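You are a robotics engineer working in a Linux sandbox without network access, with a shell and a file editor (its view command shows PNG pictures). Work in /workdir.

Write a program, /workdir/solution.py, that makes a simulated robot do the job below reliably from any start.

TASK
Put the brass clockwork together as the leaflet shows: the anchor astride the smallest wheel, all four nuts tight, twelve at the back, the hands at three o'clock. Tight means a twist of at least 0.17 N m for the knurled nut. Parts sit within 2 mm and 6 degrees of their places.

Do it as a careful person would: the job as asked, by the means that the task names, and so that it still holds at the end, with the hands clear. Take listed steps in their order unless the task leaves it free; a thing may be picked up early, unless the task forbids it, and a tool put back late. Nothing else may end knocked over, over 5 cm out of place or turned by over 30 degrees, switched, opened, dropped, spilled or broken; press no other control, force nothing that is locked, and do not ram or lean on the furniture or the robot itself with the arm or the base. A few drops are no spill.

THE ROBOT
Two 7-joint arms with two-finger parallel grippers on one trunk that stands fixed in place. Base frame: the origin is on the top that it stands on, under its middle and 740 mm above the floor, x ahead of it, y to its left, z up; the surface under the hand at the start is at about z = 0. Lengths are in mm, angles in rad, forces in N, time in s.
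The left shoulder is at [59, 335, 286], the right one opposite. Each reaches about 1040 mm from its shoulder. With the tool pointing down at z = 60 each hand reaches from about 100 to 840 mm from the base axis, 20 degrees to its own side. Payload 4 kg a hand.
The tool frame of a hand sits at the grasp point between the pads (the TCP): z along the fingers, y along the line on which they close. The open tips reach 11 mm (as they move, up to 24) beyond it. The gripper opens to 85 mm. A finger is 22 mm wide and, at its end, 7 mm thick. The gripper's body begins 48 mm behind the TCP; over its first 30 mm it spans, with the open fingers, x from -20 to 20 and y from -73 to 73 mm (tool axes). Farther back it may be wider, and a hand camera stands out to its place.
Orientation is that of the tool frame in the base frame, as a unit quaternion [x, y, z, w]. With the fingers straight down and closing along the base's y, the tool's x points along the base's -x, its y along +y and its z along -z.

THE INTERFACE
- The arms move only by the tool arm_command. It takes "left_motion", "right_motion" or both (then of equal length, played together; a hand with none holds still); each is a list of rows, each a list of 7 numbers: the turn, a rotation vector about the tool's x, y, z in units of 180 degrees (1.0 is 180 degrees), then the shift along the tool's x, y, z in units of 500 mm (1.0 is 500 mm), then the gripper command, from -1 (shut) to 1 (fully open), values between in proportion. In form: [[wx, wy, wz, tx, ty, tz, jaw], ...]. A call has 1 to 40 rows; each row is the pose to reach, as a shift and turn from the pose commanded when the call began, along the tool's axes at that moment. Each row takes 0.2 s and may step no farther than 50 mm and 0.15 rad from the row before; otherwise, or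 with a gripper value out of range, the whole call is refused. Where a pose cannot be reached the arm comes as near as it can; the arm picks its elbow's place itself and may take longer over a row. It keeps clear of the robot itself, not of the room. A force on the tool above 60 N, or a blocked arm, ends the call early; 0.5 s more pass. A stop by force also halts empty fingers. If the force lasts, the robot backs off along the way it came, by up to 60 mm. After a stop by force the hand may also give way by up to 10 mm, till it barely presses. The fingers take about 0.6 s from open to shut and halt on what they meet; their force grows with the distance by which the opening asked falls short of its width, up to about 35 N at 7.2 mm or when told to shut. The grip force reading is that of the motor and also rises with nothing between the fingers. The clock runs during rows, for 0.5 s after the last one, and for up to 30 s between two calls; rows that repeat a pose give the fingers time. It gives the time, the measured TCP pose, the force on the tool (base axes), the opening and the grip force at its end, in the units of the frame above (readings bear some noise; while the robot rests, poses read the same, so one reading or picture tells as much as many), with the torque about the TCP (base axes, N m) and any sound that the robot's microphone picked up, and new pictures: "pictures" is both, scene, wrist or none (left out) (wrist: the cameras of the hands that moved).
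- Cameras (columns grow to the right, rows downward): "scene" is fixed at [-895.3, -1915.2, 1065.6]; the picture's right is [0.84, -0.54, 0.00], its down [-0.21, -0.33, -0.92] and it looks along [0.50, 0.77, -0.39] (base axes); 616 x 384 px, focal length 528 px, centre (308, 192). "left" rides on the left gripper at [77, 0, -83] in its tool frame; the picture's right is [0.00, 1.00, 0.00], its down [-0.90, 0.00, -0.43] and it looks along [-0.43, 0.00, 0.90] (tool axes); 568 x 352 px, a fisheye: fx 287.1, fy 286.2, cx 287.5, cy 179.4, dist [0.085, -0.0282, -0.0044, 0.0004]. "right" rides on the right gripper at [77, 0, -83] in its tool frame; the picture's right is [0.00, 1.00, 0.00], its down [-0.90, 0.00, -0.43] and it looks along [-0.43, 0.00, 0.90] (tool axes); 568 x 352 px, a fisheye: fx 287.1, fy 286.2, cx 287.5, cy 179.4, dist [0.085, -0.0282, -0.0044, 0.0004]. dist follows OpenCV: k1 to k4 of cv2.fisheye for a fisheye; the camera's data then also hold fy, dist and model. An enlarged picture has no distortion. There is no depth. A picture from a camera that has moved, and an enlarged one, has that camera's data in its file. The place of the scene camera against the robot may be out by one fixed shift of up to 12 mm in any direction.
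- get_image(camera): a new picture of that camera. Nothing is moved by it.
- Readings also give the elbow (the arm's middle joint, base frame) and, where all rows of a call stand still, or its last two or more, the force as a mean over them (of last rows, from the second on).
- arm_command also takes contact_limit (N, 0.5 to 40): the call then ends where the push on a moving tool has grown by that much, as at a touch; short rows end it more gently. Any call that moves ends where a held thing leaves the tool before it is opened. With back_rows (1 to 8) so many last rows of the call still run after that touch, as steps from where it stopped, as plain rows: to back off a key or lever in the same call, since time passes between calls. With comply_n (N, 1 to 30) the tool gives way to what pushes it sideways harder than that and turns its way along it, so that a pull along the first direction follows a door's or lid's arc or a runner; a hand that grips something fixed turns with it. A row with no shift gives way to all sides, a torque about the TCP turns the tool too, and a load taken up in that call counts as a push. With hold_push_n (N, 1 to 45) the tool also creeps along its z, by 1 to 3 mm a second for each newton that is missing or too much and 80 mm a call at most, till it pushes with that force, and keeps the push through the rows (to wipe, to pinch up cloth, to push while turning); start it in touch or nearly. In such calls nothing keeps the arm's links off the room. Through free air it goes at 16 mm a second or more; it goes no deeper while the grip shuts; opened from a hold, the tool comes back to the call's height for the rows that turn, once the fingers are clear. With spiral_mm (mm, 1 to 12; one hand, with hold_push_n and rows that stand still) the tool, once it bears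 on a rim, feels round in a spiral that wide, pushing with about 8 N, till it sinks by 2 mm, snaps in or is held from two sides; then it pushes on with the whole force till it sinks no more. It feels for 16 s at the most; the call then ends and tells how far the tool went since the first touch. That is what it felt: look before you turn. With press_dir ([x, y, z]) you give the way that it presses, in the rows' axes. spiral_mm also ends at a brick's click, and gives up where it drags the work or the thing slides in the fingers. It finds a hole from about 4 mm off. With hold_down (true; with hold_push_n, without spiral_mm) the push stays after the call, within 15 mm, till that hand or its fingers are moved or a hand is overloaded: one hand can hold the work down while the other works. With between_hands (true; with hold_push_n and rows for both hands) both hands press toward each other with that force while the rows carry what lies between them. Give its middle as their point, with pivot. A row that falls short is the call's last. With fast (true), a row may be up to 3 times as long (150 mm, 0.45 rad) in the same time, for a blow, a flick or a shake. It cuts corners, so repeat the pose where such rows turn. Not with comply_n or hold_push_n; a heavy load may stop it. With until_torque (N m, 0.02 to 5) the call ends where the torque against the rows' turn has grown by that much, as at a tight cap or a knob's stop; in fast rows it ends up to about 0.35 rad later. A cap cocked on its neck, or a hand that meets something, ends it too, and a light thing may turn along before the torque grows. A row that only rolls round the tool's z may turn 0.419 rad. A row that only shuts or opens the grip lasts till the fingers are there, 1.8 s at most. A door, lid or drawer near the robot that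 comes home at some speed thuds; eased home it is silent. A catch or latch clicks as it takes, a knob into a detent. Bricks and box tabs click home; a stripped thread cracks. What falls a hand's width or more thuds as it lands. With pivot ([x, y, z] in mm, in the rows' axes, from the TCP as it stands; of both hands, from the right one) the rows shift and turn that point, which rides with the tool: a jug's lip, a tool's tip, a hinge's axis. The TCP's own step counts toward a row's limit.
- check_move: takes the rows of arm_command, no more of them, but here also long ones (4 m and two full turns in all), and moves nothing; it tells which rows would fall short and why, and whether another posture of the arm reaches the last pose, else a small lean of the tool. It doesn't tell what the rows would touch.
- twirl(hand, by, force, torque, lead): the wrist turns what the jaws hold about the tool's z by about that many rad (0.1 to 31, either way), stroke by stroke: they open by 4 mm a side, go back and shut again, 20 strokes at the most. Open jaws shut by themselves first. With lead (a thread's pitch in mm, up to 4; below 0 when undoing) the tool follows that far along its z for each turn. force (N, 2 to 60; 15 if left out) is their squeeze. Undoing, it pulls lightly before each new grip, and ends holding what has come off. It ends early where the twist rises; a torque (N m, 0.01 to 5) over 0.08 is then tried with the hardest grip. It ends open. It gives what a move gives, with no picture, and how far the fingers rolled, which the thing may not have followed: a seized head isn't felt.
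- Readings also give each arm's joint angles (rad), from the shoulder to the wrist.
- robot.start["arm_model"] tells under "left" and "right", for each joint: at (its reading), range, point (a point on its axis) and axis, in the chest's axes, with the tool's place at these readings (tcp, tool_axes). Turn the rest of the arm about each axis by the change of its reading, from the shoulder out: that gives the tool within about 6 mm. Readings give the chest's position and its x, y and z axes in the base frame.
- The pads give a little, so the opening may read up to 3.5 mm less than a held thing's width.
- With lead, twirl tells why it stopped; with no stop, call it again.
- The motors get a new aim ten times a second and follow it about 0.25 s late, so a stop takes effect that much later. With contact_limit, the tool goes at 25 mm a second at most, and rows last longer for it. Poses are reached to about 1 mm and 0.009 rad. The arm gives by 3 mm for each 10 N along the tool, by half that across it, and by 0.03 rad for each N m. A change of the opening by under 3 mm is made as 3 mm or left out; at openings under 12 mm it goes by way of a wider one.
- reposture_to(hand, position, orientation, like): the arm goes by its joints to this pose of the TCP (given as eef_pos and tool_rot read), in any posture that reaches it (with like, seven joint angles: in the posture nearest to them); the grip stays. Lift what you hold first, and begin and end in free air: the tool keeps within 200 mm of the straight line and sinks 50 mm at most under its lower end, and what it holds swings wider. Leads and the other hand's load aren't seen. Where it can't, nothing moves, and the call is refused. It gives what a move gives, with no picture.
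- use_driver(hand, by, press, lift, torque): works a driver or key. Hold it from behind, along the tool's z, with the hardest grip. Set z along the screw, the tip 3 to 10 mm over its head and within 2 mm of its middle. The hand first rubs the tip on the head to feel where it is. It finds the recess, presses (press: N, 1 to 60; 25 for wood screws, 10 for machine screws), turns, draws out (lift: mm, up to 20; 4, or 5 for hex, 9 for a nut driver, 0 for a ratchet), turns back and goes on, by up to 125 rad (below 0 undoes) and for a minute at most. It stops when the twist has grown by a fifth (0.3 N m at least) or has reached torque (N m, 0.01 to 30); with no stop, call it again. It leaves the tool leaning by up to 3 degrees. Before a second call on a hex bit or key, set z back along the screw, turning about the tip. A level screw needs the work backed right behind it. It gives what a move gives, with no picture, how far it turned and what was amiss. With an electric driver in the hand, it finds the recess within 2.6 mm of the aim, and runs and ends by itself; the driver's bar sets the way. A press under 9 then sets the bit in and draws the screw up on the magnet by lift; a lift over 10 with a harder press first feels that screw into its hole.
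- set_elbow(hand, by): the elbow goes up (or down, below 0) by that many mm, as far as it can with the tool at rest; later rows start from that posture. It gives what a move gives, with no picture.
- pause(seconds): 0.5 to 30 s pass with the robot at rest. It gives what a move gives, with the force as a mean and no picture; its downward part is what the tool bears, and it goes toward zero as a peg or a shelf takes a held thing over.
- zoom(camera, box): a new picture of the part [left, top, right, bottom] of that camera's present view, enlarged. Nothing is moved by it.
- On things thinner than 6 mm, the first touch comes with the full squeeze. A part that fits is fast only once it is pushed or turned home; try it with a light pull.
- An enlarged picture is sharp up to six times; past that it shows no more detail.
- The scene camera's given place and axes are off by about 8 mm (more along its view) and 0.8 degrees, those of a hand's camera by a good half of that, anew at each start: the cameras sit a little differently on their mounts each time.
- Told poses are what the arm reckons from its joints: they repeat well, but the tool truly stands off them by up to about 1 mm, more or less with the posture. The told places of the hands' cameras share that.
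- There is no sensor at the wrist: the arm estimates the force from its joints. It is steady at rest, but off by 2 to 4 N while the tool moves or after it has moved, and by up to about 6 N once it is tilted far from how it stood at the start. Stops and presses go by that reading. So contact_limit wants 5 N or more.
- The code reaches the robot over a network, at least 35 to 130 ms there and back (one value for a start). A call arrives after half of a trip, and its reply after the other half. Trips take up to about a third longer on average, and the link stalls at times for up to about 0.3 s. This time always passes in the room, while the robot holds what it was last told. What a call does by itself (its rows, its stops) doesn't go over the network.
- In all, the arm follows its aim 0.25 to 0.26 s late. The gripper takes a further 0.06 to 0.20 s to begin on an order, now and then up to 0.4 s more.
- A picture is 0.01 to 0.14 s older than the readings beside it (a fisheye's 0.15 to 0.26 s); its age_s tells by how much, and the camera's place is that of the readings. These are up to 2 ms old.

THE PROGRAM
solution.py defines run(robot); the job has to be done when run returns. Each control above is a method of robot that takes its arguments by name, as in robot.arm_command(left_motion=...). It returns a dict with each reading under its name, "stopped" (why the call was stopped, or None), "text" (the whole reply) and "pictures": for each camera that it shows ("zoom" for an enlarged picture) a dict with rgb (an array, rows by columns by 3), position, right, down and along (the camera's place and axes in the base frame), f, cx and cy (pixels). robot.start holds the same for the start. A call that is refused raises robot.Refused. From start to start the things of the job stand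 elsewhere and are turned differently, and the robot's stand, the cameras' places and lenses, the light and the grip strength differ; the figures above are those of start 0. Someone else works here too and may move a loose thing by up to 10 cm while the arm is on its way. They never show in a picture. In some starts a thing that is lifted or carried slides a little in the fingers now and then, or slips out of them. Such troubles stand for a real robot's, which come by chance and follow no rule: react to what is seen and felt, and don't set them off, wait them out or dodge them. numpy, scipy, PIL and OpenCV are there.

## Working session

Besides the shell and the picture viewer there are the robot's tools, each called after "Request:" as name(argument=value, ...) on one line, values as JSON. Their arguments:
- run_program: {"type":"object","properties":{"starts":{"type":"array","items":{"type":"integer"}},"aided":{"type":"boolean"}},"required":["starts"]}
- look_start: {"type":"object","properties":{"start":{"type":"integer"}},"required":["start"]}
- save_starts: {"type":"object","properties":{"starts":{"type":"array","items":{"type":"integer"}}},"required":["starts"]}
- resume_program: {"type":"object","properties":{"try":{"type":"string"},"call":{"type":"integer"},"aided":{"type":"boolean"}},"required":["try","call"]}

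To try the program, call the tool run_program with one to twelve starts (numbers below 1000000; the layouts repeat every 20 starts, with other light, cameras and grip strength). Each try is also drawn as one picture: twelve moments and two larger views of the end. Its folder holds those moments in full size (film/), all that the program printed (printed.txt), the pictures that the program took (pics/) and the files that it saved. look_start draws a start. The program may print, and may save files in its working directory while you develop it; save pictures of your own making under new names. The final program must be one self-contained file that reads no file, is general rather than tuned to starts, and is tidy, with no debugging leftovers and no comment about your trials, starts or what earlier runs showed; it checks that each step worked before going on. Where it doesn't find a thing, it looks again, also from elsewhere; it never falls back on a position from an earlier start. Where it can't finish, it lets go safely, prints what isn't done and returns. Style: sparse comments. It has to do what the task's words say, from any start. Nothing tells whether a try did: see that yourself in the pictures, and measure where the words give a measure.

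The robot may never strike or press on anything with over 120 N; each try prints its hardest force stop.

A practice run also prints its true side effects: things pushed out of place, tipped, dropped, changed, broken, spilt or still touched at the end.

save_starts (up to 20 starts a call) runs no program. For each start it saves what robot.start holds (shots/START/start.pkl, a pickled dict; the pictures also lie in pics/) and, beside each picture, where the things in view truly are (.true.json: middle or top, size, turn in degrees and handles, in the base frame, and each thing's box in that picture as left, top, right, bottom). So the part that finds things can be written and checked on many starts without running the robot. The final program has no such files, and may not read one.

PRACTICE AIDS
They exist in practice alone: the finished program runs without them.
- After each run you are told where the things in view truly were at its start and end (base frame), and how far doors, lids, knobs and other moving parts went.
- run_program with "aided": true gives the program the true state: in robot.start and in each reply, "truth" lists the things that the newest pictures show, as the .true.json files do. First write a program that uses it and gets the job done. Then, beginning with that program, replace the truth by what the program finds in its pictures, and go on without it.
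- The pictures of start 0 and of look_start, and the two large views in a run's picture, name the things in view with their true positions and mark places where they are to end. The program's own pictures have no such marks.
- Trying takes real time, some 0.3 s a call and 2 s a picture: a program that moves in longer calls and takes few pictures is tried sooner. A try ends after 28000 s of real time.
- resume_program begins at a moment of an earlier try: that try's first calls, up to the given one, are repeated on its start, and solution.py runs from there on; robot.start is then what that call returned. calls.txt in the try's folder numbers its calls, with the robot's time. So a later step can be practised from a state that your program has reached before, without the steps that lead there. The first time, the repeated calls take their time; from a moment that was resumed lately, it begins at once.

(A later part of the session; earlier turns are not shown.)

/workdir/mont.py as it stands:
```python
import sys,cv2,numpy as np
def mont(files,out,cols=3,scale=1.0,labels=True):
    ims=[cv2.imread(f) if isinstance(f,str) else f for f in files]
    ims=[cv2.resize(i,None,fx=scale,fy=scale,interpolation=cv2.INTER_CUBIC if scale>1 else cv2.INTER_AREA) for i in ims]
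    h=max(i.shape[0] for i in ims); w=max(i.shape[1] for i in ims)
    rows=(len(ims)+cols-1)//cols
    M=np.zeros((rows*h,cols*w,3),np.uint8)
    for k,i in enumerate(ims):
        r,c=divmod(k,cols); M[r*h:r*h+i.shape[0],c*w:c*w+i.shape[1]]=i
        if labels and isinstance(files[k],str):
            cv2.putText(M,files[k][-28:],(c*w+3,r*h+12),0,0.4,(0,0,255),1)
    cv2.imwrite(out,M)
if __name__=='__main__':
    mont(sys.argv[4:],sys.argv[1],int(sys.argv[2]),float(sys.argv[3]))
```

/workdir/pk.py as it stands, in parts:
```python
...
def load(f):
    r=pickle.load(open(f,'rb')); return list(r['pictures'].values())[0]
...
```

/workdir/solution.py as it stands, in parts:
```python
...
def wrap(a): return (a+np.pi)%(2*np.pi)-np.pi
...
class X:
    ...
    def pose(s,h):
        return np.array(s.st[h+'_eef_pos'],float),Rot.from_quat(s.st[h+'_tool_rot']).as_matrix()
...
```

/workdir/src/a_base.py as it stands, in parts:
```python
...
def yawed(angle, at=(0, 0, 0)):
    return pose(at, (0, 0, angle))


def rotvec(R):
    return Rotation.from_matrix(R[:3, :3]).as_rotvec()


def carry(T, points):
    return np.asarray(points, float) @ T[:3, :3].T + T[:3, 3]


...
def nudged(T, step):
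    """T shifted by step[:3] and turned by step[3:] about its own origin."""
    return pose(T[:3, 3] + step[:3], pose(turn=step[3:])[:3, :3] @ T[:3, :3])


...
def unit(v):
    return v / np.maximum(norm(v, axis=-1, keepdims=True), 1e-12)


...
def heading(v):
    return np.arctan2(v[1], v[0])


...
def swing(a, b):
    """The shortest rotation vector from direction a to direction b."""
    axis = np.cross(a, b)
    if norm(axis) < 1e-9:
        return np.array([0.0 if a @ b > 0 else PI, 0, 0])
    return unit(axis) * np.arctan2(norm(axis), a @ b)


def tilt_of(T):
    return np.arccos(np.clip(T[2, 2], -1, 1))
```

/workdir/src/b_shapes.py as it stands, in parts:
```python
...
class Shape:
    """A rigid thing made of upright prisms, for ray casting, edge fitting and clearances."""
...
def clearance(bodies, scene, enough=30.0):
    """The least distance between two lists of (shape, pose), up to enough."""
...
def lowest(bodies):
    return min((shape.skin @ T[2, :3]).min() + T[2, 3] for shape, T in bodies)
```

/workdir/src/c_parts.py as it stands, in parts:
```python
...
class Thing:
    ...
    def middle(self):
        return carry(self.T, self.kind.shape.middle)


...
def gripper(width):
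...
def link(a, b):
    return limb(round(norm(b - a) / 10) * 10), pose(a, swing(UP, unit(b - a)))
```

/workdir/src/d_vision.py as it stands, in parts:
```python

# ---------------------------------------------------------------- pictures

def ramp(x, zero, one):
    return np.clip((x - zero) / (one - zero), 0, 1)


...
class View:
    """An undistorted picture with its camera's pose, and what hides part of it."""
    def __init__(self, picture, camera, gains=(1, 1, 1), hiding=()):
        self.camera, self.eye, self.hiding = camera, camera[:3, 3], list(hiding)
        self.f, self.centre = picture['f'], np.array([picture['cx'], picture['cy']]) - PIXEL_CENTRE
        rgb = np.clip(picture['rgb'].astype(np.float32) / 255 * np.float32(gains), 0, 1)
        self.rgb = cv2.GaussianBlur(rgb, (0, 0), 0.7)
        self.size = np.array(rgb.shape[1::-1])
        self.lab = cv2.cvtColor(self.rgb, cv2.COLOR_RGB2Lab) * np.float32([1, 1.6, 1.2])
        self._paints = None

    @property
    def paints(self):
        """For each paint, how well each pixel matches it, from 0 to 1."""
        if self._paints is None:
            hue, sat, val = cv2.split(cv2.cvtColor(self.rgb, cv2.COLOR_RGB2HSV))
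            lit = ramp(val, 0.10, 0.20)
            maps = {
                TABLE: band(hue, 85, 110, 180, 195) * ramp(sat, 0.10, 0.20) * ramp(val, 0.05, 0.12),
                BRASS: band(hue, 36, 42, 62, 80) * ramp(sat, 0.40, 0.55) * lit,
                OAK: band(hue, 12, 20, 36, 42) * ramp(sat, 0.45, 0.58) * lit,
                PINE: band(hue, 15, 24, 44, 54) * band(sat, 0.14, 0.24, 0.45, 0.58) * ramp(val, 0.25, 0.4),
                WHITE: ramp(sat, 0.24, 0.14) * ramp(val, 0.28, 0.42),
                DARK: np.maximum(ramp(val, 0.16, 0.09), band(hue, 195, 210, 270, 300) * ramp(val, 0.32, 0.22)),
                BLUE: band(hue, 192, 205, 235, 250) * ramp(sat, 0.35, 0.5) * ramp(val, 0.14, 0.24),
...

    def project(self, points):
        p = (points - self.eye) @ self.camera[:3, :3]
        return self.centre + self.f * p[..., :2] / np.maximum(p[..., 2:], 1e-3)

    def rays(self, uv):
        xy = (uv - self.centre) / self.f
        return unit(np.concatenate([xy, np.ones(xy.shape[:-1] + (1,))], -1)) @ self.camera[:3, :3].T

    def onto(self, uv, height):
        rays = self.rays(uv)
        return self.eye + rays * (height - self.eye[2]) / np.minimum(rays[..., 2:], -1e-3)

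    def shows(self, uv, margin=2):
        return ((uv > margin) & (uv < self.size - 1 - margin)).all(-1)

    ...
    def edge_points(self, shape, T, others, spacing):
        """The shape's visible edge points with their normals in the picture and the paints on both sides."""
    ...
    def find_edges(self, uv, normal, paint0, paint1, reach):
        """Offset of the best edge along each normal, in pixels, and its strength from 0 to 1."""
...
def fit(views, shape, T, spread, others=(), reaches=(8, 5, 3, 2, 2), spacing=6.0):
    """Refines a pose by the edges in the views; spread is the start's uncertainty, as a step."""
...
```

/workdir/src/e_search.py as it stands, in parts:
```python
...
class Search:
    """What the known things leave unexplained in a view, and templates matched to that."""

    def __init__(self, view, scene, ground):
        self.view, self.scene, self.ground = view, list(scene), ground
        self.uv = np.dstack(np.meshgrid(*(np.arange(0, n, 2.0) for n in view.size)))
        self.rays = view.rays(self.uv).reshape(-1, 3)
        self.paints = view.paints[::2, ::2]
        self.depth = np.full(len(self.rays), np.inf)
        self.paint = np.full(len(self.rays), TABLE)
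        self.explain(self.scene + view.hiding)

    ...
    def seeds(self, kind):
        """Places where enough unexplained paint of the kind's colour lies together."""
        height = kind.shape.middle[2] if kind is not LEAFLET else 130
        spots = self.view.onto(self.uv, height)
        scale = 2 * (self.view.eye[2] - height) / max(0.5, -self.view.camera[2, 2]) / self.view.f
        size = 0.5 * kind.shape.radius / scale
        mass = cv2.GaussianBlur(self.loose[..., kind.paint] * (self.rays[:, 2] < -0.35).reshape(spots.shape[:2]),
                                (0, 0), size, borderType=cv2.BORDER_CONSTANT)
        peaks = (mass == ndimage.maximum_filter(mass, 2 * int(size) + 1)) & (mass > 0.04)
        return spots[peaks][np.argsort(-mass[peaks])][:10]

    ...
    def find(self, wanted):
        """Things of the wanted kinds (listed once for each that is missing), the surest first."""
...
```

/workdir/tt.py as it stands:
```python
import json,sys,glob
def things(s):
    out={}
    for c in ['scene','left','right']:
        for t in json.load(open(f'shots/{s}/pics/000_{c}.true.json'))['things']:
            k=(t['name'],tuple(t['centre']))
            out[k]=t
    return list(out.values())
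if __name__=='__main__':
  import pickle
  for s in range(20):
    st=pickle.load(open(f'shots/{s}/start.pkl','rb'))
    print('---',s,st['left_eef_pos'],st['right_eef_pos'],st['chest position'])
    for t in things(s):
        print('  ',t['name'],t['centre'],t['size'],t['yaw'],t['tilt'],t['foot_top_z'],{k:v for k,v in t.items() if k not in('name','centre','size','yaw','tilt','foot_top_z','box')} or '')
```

```bash
cd /workdir; cat > src/f_arm.py <<'E'


# ---------------------------------------------------------------- an arm and its camera

FLIP = np.diag([1.0, -1.0, -1.0])
TABLE_GREEN = np.array([100, 138, 110]) / 255


class Setback(Exception):
    """A step did not work; the job goes back to looking."""


def pointing_down(yaw, lean=(0, 0, 0)):
    return pose(turn=lean)[:3, :3] @ yawed(yaw)[:3, :3] @ FLIP


def told_camera(picture):
    u, _, vt = np.linalg.svd(np.c_[picture['right'], picture['down'], picture['along']])
    return pose(picture['position'], u @ vt)


def straight(A, B, shift=40.0, turn=0.13):
    step = gap(A, B)
    count = int(max(1, np.ceil(norm(step[:3]) / shift), np.ceil(norm(step[3:]) / turn)))
    return [nudged(A, step * (k + 1) / count) for k in range(count)]


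def paced(poses, shift=42.0, turn=0.135):
    """Rows along a line of poses that start and end slowly."""
    steps = [gap(A, B) for A, B in zip(poses, poses[1:])]
    marks = np.cumsum([0] + [max(norm(s[:3]) / shift, norm(s[3:]) / turn, 1e-6) for s in steps])
    speeds = [0.4, 0.4]
    while sum(speeds) < marks[-1]:
        speeds.insert(len(speeds) // 2, 0.75 if len(speeds) < 4 else 1.0)
    rows = []
    for mark in np.cumsum(speeds) / sum(speeds) * marks[-1]:
        k = min(np.searchsorted(marks, mark), len(steps)) - 1
        rows.append(nudged(poses[k], steps[k] * (mark - marks[k]) / (marks[k + 1] - marks[k])))
    return rows


class Arm:
    def __init__(self, robot, readings, side):
        self.robot, self.readings, self.side = robot, readings, side
        self.sign = 1 if side == 'left' else -1
        self.base = np.r_[robot.start['arm_model'][side]['point'][0][:2], 0]
        self.shoulder = self.base + SHOULDER_HEIGHT * UP
        self.lens = robot.start['pictures'][side]
        self.camera_in_tool = inv(self.tool) @ told_camera(self.lens)
        self.mount, self.gains = np.eye(4), np.ones(3)
        self.width, self.load, self.load_in_tool = 85.0, None, None

    def reading(self, name):
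        return self.readings[f'{self.side}_{name}']

    @property
    def tool(self):
        return pose(self.reading('eef_pos'), Rotation.from_quat(self.reading('tool_rot')).as_matrix())

    @property
    def opening(self):
        return self.reading('grip_width')

    # Shape and reach

    def joints(self, T):
        """Elbow and wrist for a tool pose, with the elbow up."""
        wrist = T[:3, 3] - HAND * T[:3, 2]
        span = norm(wrist - self.shoulder)
        line = (wrist - self.shoulder) / span
        along = min(UPPER_ARM, (span ** 2 + UPPER_ARM ** 2 - FOREARM ** 2) / (2 * span))
        return self.shoulder + along * line + np.sqrt(UPPER_ARM ** 2 - along ** 2) * unit(UP - line[2] * line), wrist

    def strain(self, T):
        """How awkward a tool pose is; infinite where the arm cannot take it."""
        elbow, wrist = self.joints(T)
        span, forearm = norm(wrist - self.shoulder), unit(wrist - elbow)
        hinge = np.cross(forearm, T[:3, 2])
        roll = np.arctan2(-hinge @ T[:3, 0], -hinge @ T[:3, 1])
        bent_down = hinge @ unit(np.cross(UP, wrist - self.shoulder))
        if not (258 < span < 722 and bent_down > 0.25 and forearm @ T[:3, 2] > -0.37 and abs(roll) < 2.6):
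            return np.inf
        return (roll / 2) ** 4 + 0.2 * abs(roll) + ramp(span, 660, 722) + ramp(span, 300, 258)

    def hand(self, T=None, width=None):
        T = self.tool if T is None else T
        if width is None:
            width = self.load.kind.hold[0] if self.load else self.width
        bodies = [(gripper(round(width)), T)]
        return bodies + [(self.load.kind.shape, T @ self.load_in_tool)] if self.load else bodies

    def limbs(self, T=None):
        elbow, wrist = self.joints(self.tool if T is None else T)
        if T is None:
            elbow = np.array(self.reading('elbow'), float)
        return [link(self.shoulder, elbow), link(elbow, wrist)]

    @property
    def column(self):
        return link(self.base, self.shoulder)

    def polar(self, T):
        """Azimuth, radius, height, roll and lean of a tool pose about this arm's base."""
        out = T[:3, 3] - self.base
        azimuth, lean = heading(out), swing(-UP, T[:3, 2])
        roll = wrap(heading(pose(turn=-lean)[:3, :3] @ T[:3, 0]) - azimuth)
        return np.r_[azimuth, norm(out[:2]), out[2], roll, carry(yawed(-azimuth), lean)[:2]]

    def from_polar(self, c):
        return yawed(c[0], self.base) @ pose((c[1], 0, c[2]), pointing_down(c[3], (c[4], c[5], 0)))

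    def routes(self, goal):
        """Ways from here to the goal, the low and direct ones first."""
        a, b = self.polar(self.tool), self.polar(goal)
        roll = -self.sign * self.reading('joint angles')[6]
        a[3] = roll + wrap(a[3] - roll)
        for rise, detour in itertools.product((0, 35, 75, 130, 200, 280), range(3)):
            up, over = a.copy(), b.copy()
            up[2] = over[2] = max(a[2], b[2]) + rise
            bends = [[], [np.r_[over[0], up[1:3], (up[3:] + over[3:]) / 2]],
                     [np.r_[up[0], over[1:3], (up[3:] + over[3:]) / 2]]][detour]
            stops = [a, up, *bends, over, b] if rise or detour else [a, b]
            line = [self.tool]
            for p, q in zip(stops, stops[1:]):
                count = int(np.ceil(np.abs((q - p) * (600, 1, 1, 150, 300, 300)).max() / 25))
                line += [self.from_polar(p + (q - p) * (k + 1) / count) for k in range(count)]
            yield line + [goal]

    # Moving

    def call(self, name, **arguments):
        try:
            reply = getattr(self.robot, name)(**arguments)
        except self.robot.Refused as refusal:
            raise Setback(f'{name} was refused: {refusal}')
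        self.readings.update(reply)
        if self.load:
            self.load.T = self.tool @ self.load_in_tool
        return reply

    def rows(self, poses):
        back, jaw = inv(self.tool), float(np.clip(self.width / 42.5 - 1, -1, 1))
        return [[*map(float, np.r_[rotvec(back @ T) / PI, (back @ T)[:3, 3] / 500]), jaw] for T in poses]

    def send(self, poses, **options):
        """Runs through the poses; gives the reason if something stopped the arm."""
        while poses:
            count = 40 if options else 20
            batch, poses = poses[:count], poses[count:]
            reply = self.call('arm_command', **{self.side + '_motion': self.rows(batch)}, pictures='none', **options)
            if self.load and self.opening < 0.4 * self.load.kind.hold[0]:
                raise Setback(f'the {self.load.kind.name} left the fingers')
            if reply['stopped']:
                return reply['stopped']
            miss = gap(self.tool, batch[-1])
            if 'hold_push_n' not in options and (norm(miss[:3]) > 6 or norm(miss[3:]) > 0.04):
                return 'the arm fell short'
        return None

    def follow(self, line):
        rows = paced(line)
        stop = self.send(rows + [rows[-1]] * 2)
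        if stop:
            raise Setback(stop)

    def move(self, goal):
        self.follow([self.tool, goal])

    def settle(self, goal, within=0.15):
        """Takes out what is left between the measured pose and the goal."""
        for _ in range(3):
            miss = gap(self.tool, goal)
            if norm(miss[:3]) < within and norm(miss[3:]) < 0.002:
                break
            self.move(goal)

    def set_fingers(self, width):
        self.width = width
        self.call('arm_command', **{self.side + '_motion': self.rows([self.tool] * 4)}, pictures='none')

    # Looking

    def zoom(self, box):
        picture = self.robot.zoom(camera=self.side, box=[float(x) for x in box])['pictures']['zoom']
        return View(picture, told_camera(picture) @ self.mount, self.gains, self.hand()[:1])

    def look(self, point, radius):
        """An enlarged view of what lies within the radius of a point."""
        p = carry(inv(self.tool @ self.camera_in_tool @ self.mount), point)
        lens, size = self.lens, np.array(self.lens['rgb'].shape[1::-1])
        uv = cv2.fisheye.distortPoints((p[:2] / p[2]).reshape(1, 1, 2), np.diag([lens['f'], lens['fy'], 1.0]),
                                       np.array(lens['dist'], float)).ravel() + (lens['cx'], lens['cy'])
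        uv = np.clip(uv, 12, size - 12)
        half = np.minimum(max(47, lens['f'] * np.arctan(radius / norm(p))), np.minimum(uv, size - uv))
        return self.zoom([*(uv - half), *(uv + half)])

    def look_wide(self):
        return self.zoom([0, 0, *self.lens['rgb'].shape[1::-1]])

    def balance_colours(self, view):
        green = view.paints[..., TABLE] > 0.9
        self.gains = self.gains * TABLE_GREEN / np.median(view.rgb[green & view.downward], axis=0)

    def gaze(self, point, R, distance, slant=0.2, aside=0.0):
        """The tool pose from which the camera sees a point at this distance, slant rad off the tool's axis."""
        sight = unit(np.array([-np.tan(slant), np.tan(aside), 1]))
        return pose(point - R @ (CAMERA_AT + distance * sight), R)
E
python - <<'E'
s=open('src/d_vision.py').read()
s=s.replace("np.array([picture['cx'], picture['cy']]) - PIXEL_CENTRE","np.array([picture['cx'], picture['cy']]) - 0.5")
s=s.replace("rgb = np.clip(picture['rgb'].astype(np.float32) / 255 * np.float32(gains), 0, 1)","rgb = np.minimum(picture['rgb'] / np.float32(255) * np.float32(gains), np.float32(min(*gains, 1)))")
s=s.replace('''    def project(self, points):''','''    @property
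    def downward(self):
        """The pixels that look steeply down."""
        return self.rays(np.dstack(np.meshgrid(*map(np.arange, self.size))))[..., 2] < -0.5

    def project(self, points):''')
open('src/d_vision.py','w').write(s)
E
cat > src/g_bench.py <<'E'


# ---------------------------------------------------------------- knowing the bench and getting about on it

class Bench:
    """Both arms and what they have seen so far."""

    def __init__(self, robot):
        readings = dict(robot.start)
        self.arms = [Arm(robot, readings, side) for side in ('left', 'right')]
        self.things, self.outline, self.wall = [], None, []
        self.random, self.shake = np.random.default_rng(0), 0.0

    def other(self, arm):
        return self.arms[arm is self.arms[0]]

    def all_of(self, kind):
        return [thing for thing in self.things if thing.kind is kind]

    def one(self, kind):
        return next(iter(self.all_of(kind)), None)

    def missing(self, kinds=(LEAFLET, BLOCK, TRAY, REST, *PARTS)):
        return [kind for kind in kinds for _ in range(kind.count - len(self.all_of(kind)))]

    def bodies(self, *without):
        return [thing.body for thing in self.things if thing not in without]

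    def fixed(self):
        return [(POLE, np.eye(4))] + [arm.column for arm in self.arms]

    def backdrop(self, arm, *without):
        """All that may show in this arm's pictures."""
        other = self.other(arm)
        return self.bodies(*without) + self.fixed() + other.limbs() + other.hand()[:1] + arm.limbs()

    def on_table(self, point):
        """Distance from the table's edge, below zero beyond it."""
        return cv2.pointPolygonTest(self.outline, (float(point[0]), float(point[1])), True)

    def ground(self, point):
        """Height of what a thing lying here would rest on."""
        for kind, level in ((TRAY, 8), (BLOCK, DECK), (REST, 6)):
            for thing in self.all_of(kind):
                if (np.abs(carry(inv(thing.T), point)[:2]) < kind.shape.high[:2]).all():
                    if kind is not REST or self.one(PLATE) is None:
                        return level
        return 0

    # Moving

    def room(self, arm, T, width=None, without=()):
        """Clearance of the hand at a pose, less a reserve towards the tall things."""
        hand = arm.hand(T, width)
        near = clearance(hand, self.bodies(arm.load, self.one(LEAFLET), *without))
        tall = [thing.body for thing in self.all_of(LEAFLET)] + self.wall + self.fixed()
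        return min(near, clearance(hand, tall, 42) - 12)

    def passable(self, arm, line):
        other = self.other(arm)
        rival = other.limbs() + other.hand()
        floor = min(70, lowest(arm.hand(line[0])), lowest(arm.hand(line[-1]))) - 3
        needed = min(10, self.room(arm, line[0]) - 1, self.room(arm, line[-1]) - 1)
        return all(lowest(arm.hand(T)) > floor and self.room(arm, T) > needed
                   and clearance(arm.hand(T) + arm.limbs(T), rival, 40) > 35 for T in line[1:])

    def travel(self, arm, goal, yielding=True):
        """Takes the hand to a pose through free air; the other arm makes way if it has to."""
        for line in arm.routes(goal):
            reached = [np.isfinite(arm.strain(T)) for T in line]
            if all(reached[reached.index(True) if any(reached) else 0:]) and self.passable(arm, line):
                return arm.follow(line)
            if yielding and self.in_the_way(arm, line):
                self.park(self.other(arm), line)
                return self.travel(arm, goal, False)
        raise Setback(f'no free way for the {arm.side} arm')

    def in_the_way(self, arm, line, T=None):
        other = self.other(arm)
        rival = other.limbs(T) + other.hand(T)
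        return any(clearance(arm.hand(P) + arm.limbs(P), rival, 90) < 80 for P in line[::-2])

    def park(self, arm, line=()):
        """Lifts the arm away to its own side, clear of a line of the other hand's poses."""
        other = self.other(arm)
        for azimuth, radius in ((0.7, 340), (0.0, 300), (1.4, 340), (-0.5, 300), (2.1, 340), (2.7, 300)):
            T = arm.from_polar([arm.sign * azimuth, radius, 300, 0, 0, 0])
            if (self.room(arm, T) > 20 and clearance(arm.limbs(T), self.wall) > 10
                    and not self.in_the_way(other, [other.tool, *line], T)):
                return self.travel(arm, T, False)
        raise Setback(f'no place to park the {arm.side} arm')

    def viewpoints(self, arm, point, distance, slant=0.2):
        """Free poses from which the camera sees a point, the handiest first."""
        azimuth, now, offers = heading(point - arm.base), arm.polar(arm.tool), []
        for roll, out, side in itertools.product(np.arange(-2.4, 2.5, 0.4), (0, -0.25, 0.25, -0.5, -0.75), (0, -0.25, 0.25)):
            T = arm.gaze(point, pointing_down(azimuth + roll, carry(yawed(azimuth), (side, out, 0))), distance, slant)
            cost = arm.strain(T) + 3 * np.hypot(out, side) + 0.2 * abs(roll - now[3])
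            offers.append((cost + self.shake * self.random.random(), T))
        offers.sort(key=lambda offer: offer[0])
        return (T for cost, T in offers if np.isfinite(cost) and self.room(arm, T) > 15)

    def visit(self, point, distance, arms=None):
        """Brings a camera over the point and gives its arm."""
        for arm in arms or sorted(self.arms, key=lambda arm: abs(norm((point - arm.base)[:2]) - 420)):
            for T in itertools.islice(self.viewpoints(arm, point, distance), 3):
                try:
                    self.travel(arm, T)
                    return arm
                except Setback as setback:
                    print(f'viewpoint given up: {setback}')
        raise Setback('no viewpoint is free')

    # Looking

    def discover(self, arm, view, kinds):
        """Adds the missing things of these kinds that the view shows."""
        search = Search(view, self.backdrop(arm), self.ground, self.on_table)
        for group in ((LEAFLET,), (BLOCK,), (TRAY, PLATE, DIAL), (REST,), PARTS):
            for thing in search.find(self.missing([kind for kind in group if kind in kinds])):
                self.things.append(thing)
                if thing.kind is LEAFLET:
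                    self.wall = [(WALL, yawed(heading(thing.T[:3, 0]), carry(thing.T, (-151, 0, 0))))]

    def widen_outline(self, view):
        """Grows the table's outline by the largest green patch of a view."""
        green = ((view.paints[..., TABLE] > 0.8) & view.downward).astype(np.uint8)
        green = cv2.morphologyEx(cv2.morphologyEx(green, cv2.MORPH_OPEN, np.ones((3, 3))), cv2.MORPH_CLOSE, np.ones((5, 5)))
        patches = cv2.findContours(green, cv2.RETR_EXTERNAL, cv2.CHAIN_APPROX_NONE)[0]
        points = [view.onto(patch[:, 0].astype(float), 0)[:, :2] for patch in patches if cv2.contourArea(patch) > 2500]
        if self.outline is not None:
            points.append(self.outline[:, 0])
        if points:
            self.outline = cv2.convexHull(np.vstack(points).astype(np.float32))

    def get_bearings(self):
        """Finds the table, the leaflet and the block from high up."""
        for arm in self.arms:
            arm.balance_colours(arm.look_wide())
        for step in range(8):
            views = [(arm, arm.look_wide()) for arm in self.arms]
            for arm, view in views:
                self.widen_outline(view)
            for arm, view in views:
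                self.discover(arm, view, (LEAFLET, BLOCK))
            if not self.missing((LEAFLET, BLOCK)):
                return
            for arm in self.arms:
                azimuth = arm.sign * (-0.35, -0.1)[step % 2]
                self.travel(arm, arm.from_polar([azimuth, 300 + 40 * step, 380, arm.sign * (step % 4 - 1.5), 0, 0]))
        if not self.one(BLOCK):
            raise Setback('the block is nowhere in sight')

    def calibrate(self, arm):
        """Finds how the camera sits on the hand from views of the block on several sides."""
        block = self.one(BLOCK)
        offers, taken, sightings = list(self.viewpoints(arm, block.middle, 290))[:90], [], []
        for _ in range(6):
            taken.append(max(offers, key=lambda T: min((norm(gap(T, P)[3:] * (2, 2, 1)) for P in taken), default=0)))
        for T in sorted(taken, key=lambda T: arm.polar(T)[3] * np.sign(-arm.polar(arm.tool)[3])):
            try:
                self.travel(arm, T)
            except Setback:
                continue
            view = arm.look(block.middle, 135)
            found = self.fit_block([view], arm, [6, 6, 6, 0.02, 0.02, 0.03], (20, 14, 8, 5, 3, 2, 2))
            if found.share > 0.55:
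                sightings.append((view.camera, found))
        if len(sightings) < 3:
            raise Setback(f'the {arm.side} camera did not see the block well enough')
        level = yawed(heading(sightings[0][1].T[:3, 0]), block.T[:3, 3] * (1, 1, 0))
        noise = np.diag(np.square([0.3, 0.3, 0.3, 0.0015, 0.0015, 0.0015]))

        def misfit(x):
            mount, errors = pose(x[:3], x[3:6]), [x / (4, 4, 4, 0.015, 0.015, 0.015, 30, 30, 0.4, 0.001, 0.001, 0.1)]
            for camera, found in sightings:
                weight = np.linalg.cholesky(inv(inv(found.info + 1e-6 * np.eye(6)) + noise)).T
                errors.append(weight @ gap(nudged(level, x[6:]), camera @ mount @ inv(camera) @ found.T))
            return np.concatenate(errors)

        x = least_squares(misfit, np.zeros(12), loss='soft_l1', f_scale=2, x_scale=[1, 1, 1, 0.003, 0.003, 0.003] * 2).x
        arm.mount, block.T = arm.mount @ pose(x[:3], x[3:6]), nudged(level, x[6:])
        self.last_misfit = misfit(x)

    def fit_block(self, views, arm, spread, reaches):
        """Fits the block; while it is bare, also which way round it stands."""
        block = self.one(BLOCK)
        others = self.backdrop(arm, block)
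        found = fit(views, BLOCK.shape, block.T, spread, others, reaches)
        pins = Shape(sum(map(pin, PINS), []))
        turns = [found.T @ yawed(k * PI / 2) for k in range(4)]
        shares = [fit(views, pins, T, [1, 1, 1, 1e-3, 1e-3, 1e-3], others, (4, 2)).share for T in turns]
        if np.argmax(shares):
            found = fit(views, BLOCK.shape, turns[np.argmax(shares)], spread, others, reaches[2:])
        if found.share > 0.55:
            block.T = found.T
        return found

    def survey(self, kinds, shift=0.0):
        """Looks over the table patch by patch until nothing of these kinds is missing."""
        spots = [np.array([x + shift, y + shift, 0]) for x in (130, 430, 760) for y in (-560, -200, 160, 480)]
        spots = [spot for spot in spots if self.on_table(spot) > -60]
        spots.sort(key=lambda spot: (norm(spot - self.one(BLOCK).middle) > 420, spot[1] < 0, spot[0]))
        for spot in spots:
            if not self.missing(kinds):
                return
            try:
                arm = self.visit(spot, 430)
            except Setback:
                continue
            view = arm.look(spot, 265)
            self.widen_outline(view)
            self.discover(arm, view, self.missing())
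E
python - <<'E'
s=open('src/e_search.py').read()
s=s.replace("""    def __init__(self, view, scene, ground):
        self.view, self.scene, self.ground = view, list(scene), ground""","""    def __init__(self, view, scene, ground, on_table):
        self.view, self.scene, self.ground, self.on_table = view, list(scene), ground, on_table""")
s=s.replace("        return spots[peaks][np.argsort(-mass[peaks])][:10]","        spots = spots[peaks][np.argsort(-mass[peaks])]\n        return [spot for spot in spots if self.on_table(spot) > -0.5 * kind.shape.radius][:10]")
open('src/e_search.py','w').write(s)
E
cat > devtail.py <<'E'


# ---- dev hooks
import pickle as _pk, time as _time, traceback as _tb
np.set_printoptions(precision=2, suppress=True, linewidth=200)
_B = [None]; _N = [0]
_init = Bench.__init__
def _i(self, robot):
    _init(self, robot); _B[0] = self
Bench.__init__ = _i
_zoom = Arm.zoom
def _z(self, box):
    picture = self.robot.zoom(camera=self.side, box=[float(x) for x in box])['pictures']['zoom']
    b = _B[0]; _N[0] += 1
    import sys
    who = [f.name for f in _tb.extract_stack()[:-1] if f.name not in ('look', 'look_wide', '<listcomp>')][-1]
    d = dict(picture={**picture, 'rgb': cv2.imencode('.png', picture['rgb'])[1]}, side=self.side, who=who, readings={k: v for k, v in self.readings.items() if k not in ('pictures', 'truth')},
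             arms=[(a.mount, a.gains, a.width, b.things.index(a.load) if a.load in b.things else None, a.load_in_tool) for a in b.arms],
             things=[(t.kind.name, t.T, t.seated) for t in b.things], outline=b.outline)
    _pk.dump(d, open(f'v{_N[0]:03d}.pkl', 'wb'))
    print(f'   [v{_N[0]:03d} {who} {self.side} t={self.readings["time"]:.0f}]')
    return View(picture, told_camera(picture) @ self.mount, self.gains, self.hand()[:1])
Arm.zoom = _z
def show(b):
    for t in b.things:
        print(f'  {t.kind.name:13s}', t.middle.round(1), 'yaw %.0f tilt %.0f' % (np.degrees(heading(t.T[:3, 0])), np.degrees(tilt_of(t.T))), 'score %.2f' % getattr(t, 'score', 0))
E
cat > build.sh <<'E'
#!/bin/bash
# build.sh [tail files...]
cd /workdir; cat src/*.py "$@" > solution.py; python -c "import ast;ast.parse(open('solution.py').read())"
E
chmod +x build.sh
cat > x_wide.py <<'E'

def run(robot):
    b = Bench(robot)
    for arm in b.arms:
        arm.look_wide()
E
./build.sh devtail.py x_wide.py
cat > dev.py <<'E'
import glob,pickle,os,sys,time
for _f in sorted(glob.glob('/workdir/src/*.py')):
    exec(compile(open(_f).read(),_f,'exec'),globals())
np.set_printoptions(precision=2,suppress=True,linewidth=200)
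from mont import mont
import tt
def loadr(f): return pickle.load(open(f,'rb'))
told=told_camera
def pic(f): return list(loadr(f)['pictures'].values())[0]
KINDS={k.name:k for k in [*PARTS,BLOCK,TRAY,REST,LEAFLET]}
class Fake:
    Refused=KeyError
    def __init__(s,n): s.start=loadr(f'/workdir/shots/{n%20}/start.pkl')
def replay(f):
    """bench, arm, view as they were when a picture was taken"""
    d=loadr(f); n=int(os.path.dirname(f).split('start')[-1].split('_')[0])
    b=globals().get('Job',Bench)(Fake(n)); b.arms[0].readings.update(d['readings']); b.outline=d['outline']
    for name,T,seated in d['things']:
        t=Thing(KINDS[name],T); t.seated=seated; b.things.append(t)
        if name=='leaflet': b.wall=[(WALL,yawed(heading(T[:3,0]),carry(T,(-151,0,0))))]
    for a,(m,g,w,l,H) in zip(b.arms,d['arms']):
        a.mount,a.gains,a.width,a.load,a.load_in_tool=m,g,w,(None if l is None else b.things[l]),H
    arm=b.arms[d['side']=='right']; p=dict(d['picture']); p['rgb']=cv2.imdecode(p['rgb'],1)
    v=View(p,told(p)@arm.mount,arm.gains,arm.hand()[:1]); v.picture=p; v.who=d['who']
    return b,arm,v
def bgrv(view,g=0.85): return (view.rgb[:,:,::-1]**g*255).astype(np.uint8)
PAL=np.array([[0,90,0],[0,200,255],[0,70,150],[150,200,230],[255,255,255],[90,0,90],[255,80,0],[0,0,255],[0,0,0]])
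def paintim(P): 
    P=P[...,:8]; return (PAL[P.argmax(2)]*P.max(2)[...,None]).astype(np.uint8)
def overlay(view,scene,scale=2,spacing=5,crop=None,others=()):
    im=cv2.resize(bgrv(view),None,fx=scale,fy=scale,interpolation=cv2.INTER_CUBIC)
    for n,(shape,T) in enumerate(scene):
        local,normal,trust,p0,p1=view.edge_points(shape,T,scene[:n]+scene[n+1:]+list(others),spacing)
        if not len(local): continue
        uv=view.project(carry(T,local)); off,st=view.find_edges(uv,normal,p0,p1,2)
        for q,o,s in zip(uv,off,st):
            good=(s>0.15 and abs(o)<1.2)
            cv2.circle(im,tuple(np.rint(((q+0.5)*scale-0.5)*16).astype(int)),12,(255,255,0) if good else (255,0,255),-1,cv2.LINE_AA,4)
    if crop is not None:
        u=(view.project(np.array(crop[0],float))*scale).astype(int); r=crop[1]
        im=cv2.getRectSubPix(im,(2*r,2*r),(float(u[0]),float(u[1])))
    return im
def show(b):
    for t in b.things:
        print(f'  {t.kind.name:13s}', t.middle.round(1), 'yaw %.0f tilt %.0f' % (np.degrees(heading(t.T[:3, 0])), np.degrees(tilt_of(t.T))), 'score %.2f' % getattr(t, 'score', 0))
E
python - <<'E'
from dev import *
b=Bench(Fake(0))
for a in b.arms:
    print(a.polar(a.tool),a.strain(a.tool),a.joints(a.tool),a.reading('elbow'), np.abs(a.from_polar(a.polar(a.tool))-a.tool).max())
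    for r in (-2,-1,0,1,2,2.7): print(r,a.strain(a.from_polar([0,400,100,r,0,0])))
    print([ (r,round(a.strain(a.from_polar([0,r,30,0,0,l])),2)) for r,l in ((230,0),(260,0),(700,0),(730,0),(900,-.65),(150,.4))])
E
```

```text
[ -0.4  397.87 266.2   -2.74   0.     0.  ] inf (array([158.1 , 288.03, 693.25]), array([425.8, 173.5, 575.7])) [190.1, 349.1, 686.1] 1.1102230246251565e-16
-2 1.4
-1 0.26249999999999996
0 0.0
1 0.26249999999999996
2 1.4
2.7 inf
[(230, inf), (260, inf), (700, np.float64(0.68)), (730, inf), (900, np.float64(0.85)), (150, np.float64(0.66))]
[  0.12 409.22 350.2    3.02   0.    -0.  ] inf (array([ 155.88, -318.23,  695.77]), array([ 465.48, -280.22,  659.7 ])) [213.1, -465.9, 652.9] 4.440892098500626e-16
-2 1.4
-1 0.26249999999999996
0 0.0
1 0.26249999999999996
2 1.4
2.7 inf
[(230, inf), (260, inf), (700, np.float64(0.68)), (730, inf), (900, np.float64(0.85)), (150, np.float64(0.66))]
```

```bash
cd /workdir; python - <<'E'
s=open('src/f_arm.py').read()
s=s.replace("258 < span < 722 and bent_down > 0.25","252 < span < 722 and bent_down > 0.03")
s=s.replace("ramp(span, 660, 722) + ramp(span, 300, 258)","ramp(span, 660, 722) + ramp(bent_down, 0.3, 0.03)")
open('src/f_arm.py','w').write(s)
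E
./build.sh devtail.py x_wide.py
```

```text
(no output)
```

Request:
run_program(starts=[22,26,27])

```text
start 22: the program ran to its end; ended at 0 s after 2 calls; force stops 0; side effects: none; picture: runs/010_start22/film.png
truly, at the start (base frame, mm): movement block middle [324.0, -85.0, 46.0], turned 87.0 degrees; great wheel middle [418.0, 91.0, 30.0], turned 60.0 degrees; centre wheel middle [389.0, 280.0, 23.0], turned 19.0 degrees; third wheel middle [260.0, 88.0, 33.0], turned -90.0 degrees; escape wheel middle [117.0, 38.0, 25.0], turned -129.0 degrees; anchor middle [320.0, 256.0, 33.0], turned 28.0 degrees; pillar middle [66.0, -98.0, 26.0], turned -17.0 degrees; pillar middle [170.0, -476.0, 26.0], turned 71.0 degrees; pillar middle [243.0, -428.0, 26.0], turned 14.0 degrees; pillar middle [104.0, -158.0, 26.0], turned 12.0 degrees; front plate middle [385.0, -456.0, 24.0], turned -83.0 degrees; clock face middle [511.0, -123.0, 7.0], turned -1.0 degrees; hour hand middle [510.0, 7.0, 5.0], turned -177.0 degrees; minute hand middle [501.0, 105.0, 5.0], turned -178.0 degrees; knurled nut middle [221.0, -252.0, 6.0], turned -68.0 degrees; knurled nut middle [299.0, -293.0, 6.0], turned 77.0 degrees
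truly, at the end (base frame, mm): movement block middle [324.0, -85.0, 46.0], turned 87.0 degrees; great wheel middle [418.0, 91.0, 30.0], turned 60.0 degrees; centre wheel middle [389.0, 280.0, 23.0], turned 19.0 degrees; third wheel middle [260.0, 88.0, 33.0], turned -90.0 degrees; escape wheel middle [117.0, 38.0, 25.0], turned -129.0 degrees; anchor middle [320.0, 256.0, 33.0], turned 28.0 degrees; pillar middle [66.0, -98.0, 26.0], turned -17.0 degrees; pillar middle [170.0, -476.0, 26.0], turned 71.0 degrees; pillar middle [243.0, -428.0, 26.0], turned 14.0 degrees; pillar middle [104.0, -158.0, 26.0], turned 12.0 degrees; front plate middle [385.0, -456.0, 24.0], turned -83.0 degrees; clock face middle [511.0, -123.0, 7.0], turned -1.0 degrees; hour hand middle [510.0, 7.0, 5.0], turned -177.0 degrees; minute hand middle [501.0, 105.0, 5.0], turned -178.0 degrees; knurled nut middle [221.0, -252.0, 6.0], turned -68.0 degrees; knurled nut middle [299.0, -293.0, 6.0], turned 77.0 degrees
   [v001 run left t=0]
   [v002 run right t=0]

start 26: the program ran to its end; ended at 0 s after 2 calls; force stops 0; side effects: none; picture: runs/010_start26/film.png
truly, at the start (base frame, mm): movement block middle [538.0, 178.0, 46.0], turned -3.0 degrees; great wheel middle [721.0, -42.0, 33.0], turned 137.0 degrees; centre wheel middle [865.0, -39.0, 33.0], turned 109.0 degrees; third wheel middle [718.0, 66.0, 33.0], turned -11.0 degrees; escape wheel middle [717.0, 228.0, 25.0], turned 57.0 degrees; anchor middle [798.0, 197.0, 25.0], turned 170.0 degrees; pillar middle [163.0, -5.0, 26.0], turned 12.0 degrees; pillar middle [217.0, 22.0, 26.0], turned 76.0 degrees; pillar middle [248.0, -186.0, 26.0], turned -161.0 degrees; pillar middle [542.0,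 24.0, 26.0], turned -96.0 degrees; front plate middle [340.0, -51.0, 27.0], turned -177.0 degrees; clock face middle [563.0, -144.0, 7.0], turned 177.0 degrees; hour hand middle [693.0, -152.0, 5.0], turned -144.0 degrees; minute hand middle [863.0, -125.0, 5.0], turned -114.0 degrees; knurled nut middle [479.0, 12.0, 6.0], turned 177.0 degrees; knurled nut middle [383.0, 125.0, 6.0], turned 177.0 degrees
truly, at the end (base frame, mm): movement block middle [538.0, 178.0, 46.0], turned -3.0 degrees; great wheel middle [721.0, -42.0, 33.0], turned 137.0 degrees; centre wheel middle [865.0, -39.0, 33.0], turned 109.0 degrees; third wheel middle [718.0, 66.0, 33.0], turned -11.0 degrees; escape wheel middle [717.0, 228.0, 25.0], turned 57.0 degrees; anchor middle [798.0, 197.0, 25.0], turned 170.0 degrees; pillar middle [163.0, -5.0, 26.0], turned 12.0 degrees; pillar middle [217.0, 22.0, 26.0], turned 76.0 degrees; pillar middle [248.0, -186.0, 26.0], turned -161.0 degrees; pillar middle [542.0, 24.0, 26.0], turned -96.0 degrees; front plate middle [340.0, -51.0, 27.0], turned -177.0 degrees; clock face middle [563.0, -144.0, 7.0], turned 177.0 degrees; hour hand middle [693.0, -152.0, 5.0], turned -144.0 degrees; minute hand middle [863.0, -125.0, 5.0], turned -114.0 degrees; knurled nut middle [479.0, 12.0, 6.0], turned 177.0 degrees; knurled nut middle [383.0, 125.0, 6.0], turned 177.0 degrees
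   [v001 run left t=0]
   [v002 run right t=0]

start 27: the program ran to its end; ended at 0 s after 2 calls; force stops 0; side effects: none; picture: runs/010_start27/film.png
truly, at the start (base frame, mm): movement block middle [165.0, 87.0, 46.0], turned -178.0 degrees; great wheel middle [289.0, 307.0, 33.0], turned -60.0 degrees; centre wheel middle [312.0, 518.0, 25.0], turned 116.0 degrees; third wheel middle [149.0, 249.0, 33.0], turned 142.0 degrees; escape wheel middle [193.0, 353.0, 33.0], turned -104.0 degrees; anchor middle [187.0, 481.0, 11.0], turned 28.0 degrees; pillar middle [180.0, -113.0, 26.0], turned 126.0 degrees; pillar middle [196.0, -50.0, 26.0], turned 168.0 degrees; pillar middle [238.0, -352.0, 26.0], turned -136.0 degrees; pillar middle [465.0, 58.0, 26.0], turned 165.0 degrees; front plate middle [372.0, -224.0, 25.0], turned -64.0 degrees; clock face middle [368.0, 113.0, 7.0], turned -80.0 degrees; hour hand middle [480.0, 234.0, 5.0], turned -87.0 degrees; minute hand middle [447.0, 338.0, 5.0], turned -47.0 degrees; knurled nut middle [307.0, 13.0, 6.0], turned -83.0 degrees; knurled nut middle [238.0, -55.0, 6.0], turned -105.0 degrees
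truly, at the end (base frame, mm): movement block middle [165.0, 87.0, 46.0], turned -178.0 degrees; great wheel middle [289.0, 307.0, 33.0], turned -60.0 degrees; centre wheel middle [312.0, 518.0, 25.0], turned 116.0 degrees; third wheel middle [149.0, 249.0, 33.0], turned 142.0 degrees; escape wheel middle [193.0, 353.0, 33.0], turned -104.0 degrees; anchor middle [187.0, 481.0, 11.0], turned 28.0 degrees; pillar middle [180.0, -113.0, 26.0], turned 126.0 degrees; pillar middle [196.0, -50.0, 26.0], turned 168.0 degrees; pillar middle [238.0, -352.0, 26.0], turned -136.0 degrees; pillar middle [465.0, 58.0, 26.0], turned 165.0 degrees; front plate middle [372.0, -224.0, 25.0], turned -64.0 degrees; clock face middle [368.0, 113.0, 7.0], turned -80.0 degrees; hour hand middle [480.0, 234.0, 5.0], turned -87.0 degrees; minute hand middle [447.0, 338.0, 5.0], turned -47.0 degrees; knurled nut middle [307.0, 13.0, 6.0], turned -83.0 degrees; knurled nut middle [238.0, -55.0, 6.0], turned -105.0 degrees
   [v001 run left t=0]
   [v002 run right t=0]
```

```bash
cd /workdir; cat > u1.py <<'E'
from dev import *
ims=[]
for d in sys.argv[1:]:
    V=[replay(f'{d}/v00{k}.pkl') for k in (1,2)]
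    b=V[0][0]; views=[]
    for k,(_,_,v) in enumerate(V):
        arm=b.arms[k]; arm.balance_colours(v); v=View(v.picture,v.camera,arm.gains,v.hiding); views.append(v); b.widen_outline(v)
    t=time.time()
    for arm,v in zip(b.arms,views): b.discover(arm,v,(LEAFLET,BLOCK))
    print(d,time.time()-t,b.arms[0].gains,b.arms[1].gains); show(b)
    for v in views:
        im=overlay(v,b.bodies()+b.wall,1,others=[])
        ims+=[im,paintim(v.paints)]
    print(cv2.approxPolyDP(b.outline,30,True)[:,0].astype(int).tolist())
mont(ims,'v/a.png',4,0.8)
E
python u1.py runs/010_start22 runs/010_start26 runs/010_start27
```

```text
runs/010_start22 2.113619565963745 [0.94 0.94 0.85] [0.81 0.82 0.74]
  block         [328.5 -84.5  45.1] yaw 86 tilt 0 score 0.87
[[-6, -851], [690, -847], [766, -760], [783, 564], [588, 637], [149, 325], [-4, -141]]
runs/010_start26 2.3199622631073 [1.16 1.08 1.17] [1.27 1.32 1.49]
  block         [538.9 182.9  45.7] yaw 88 tilt 0 score 0.64
[[1112, 418], [124, 419], [55, 201], [53, -435], [961, -366]]
runs/010_start27 2.6200902462005615 [1.06 0.97 0.86] [1.1  1.04 0.94]
  leaflet       [697.  835.  131.7] yaw -23 tilt 60 score 0.53
  block         [177.1  92.9  45.6] yaw 1 tilt 0 score 0.62
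[[745, 851], [376, 849], [145, 684], [37, 286], [38, -565], [124, -645], [731, -637]]
```

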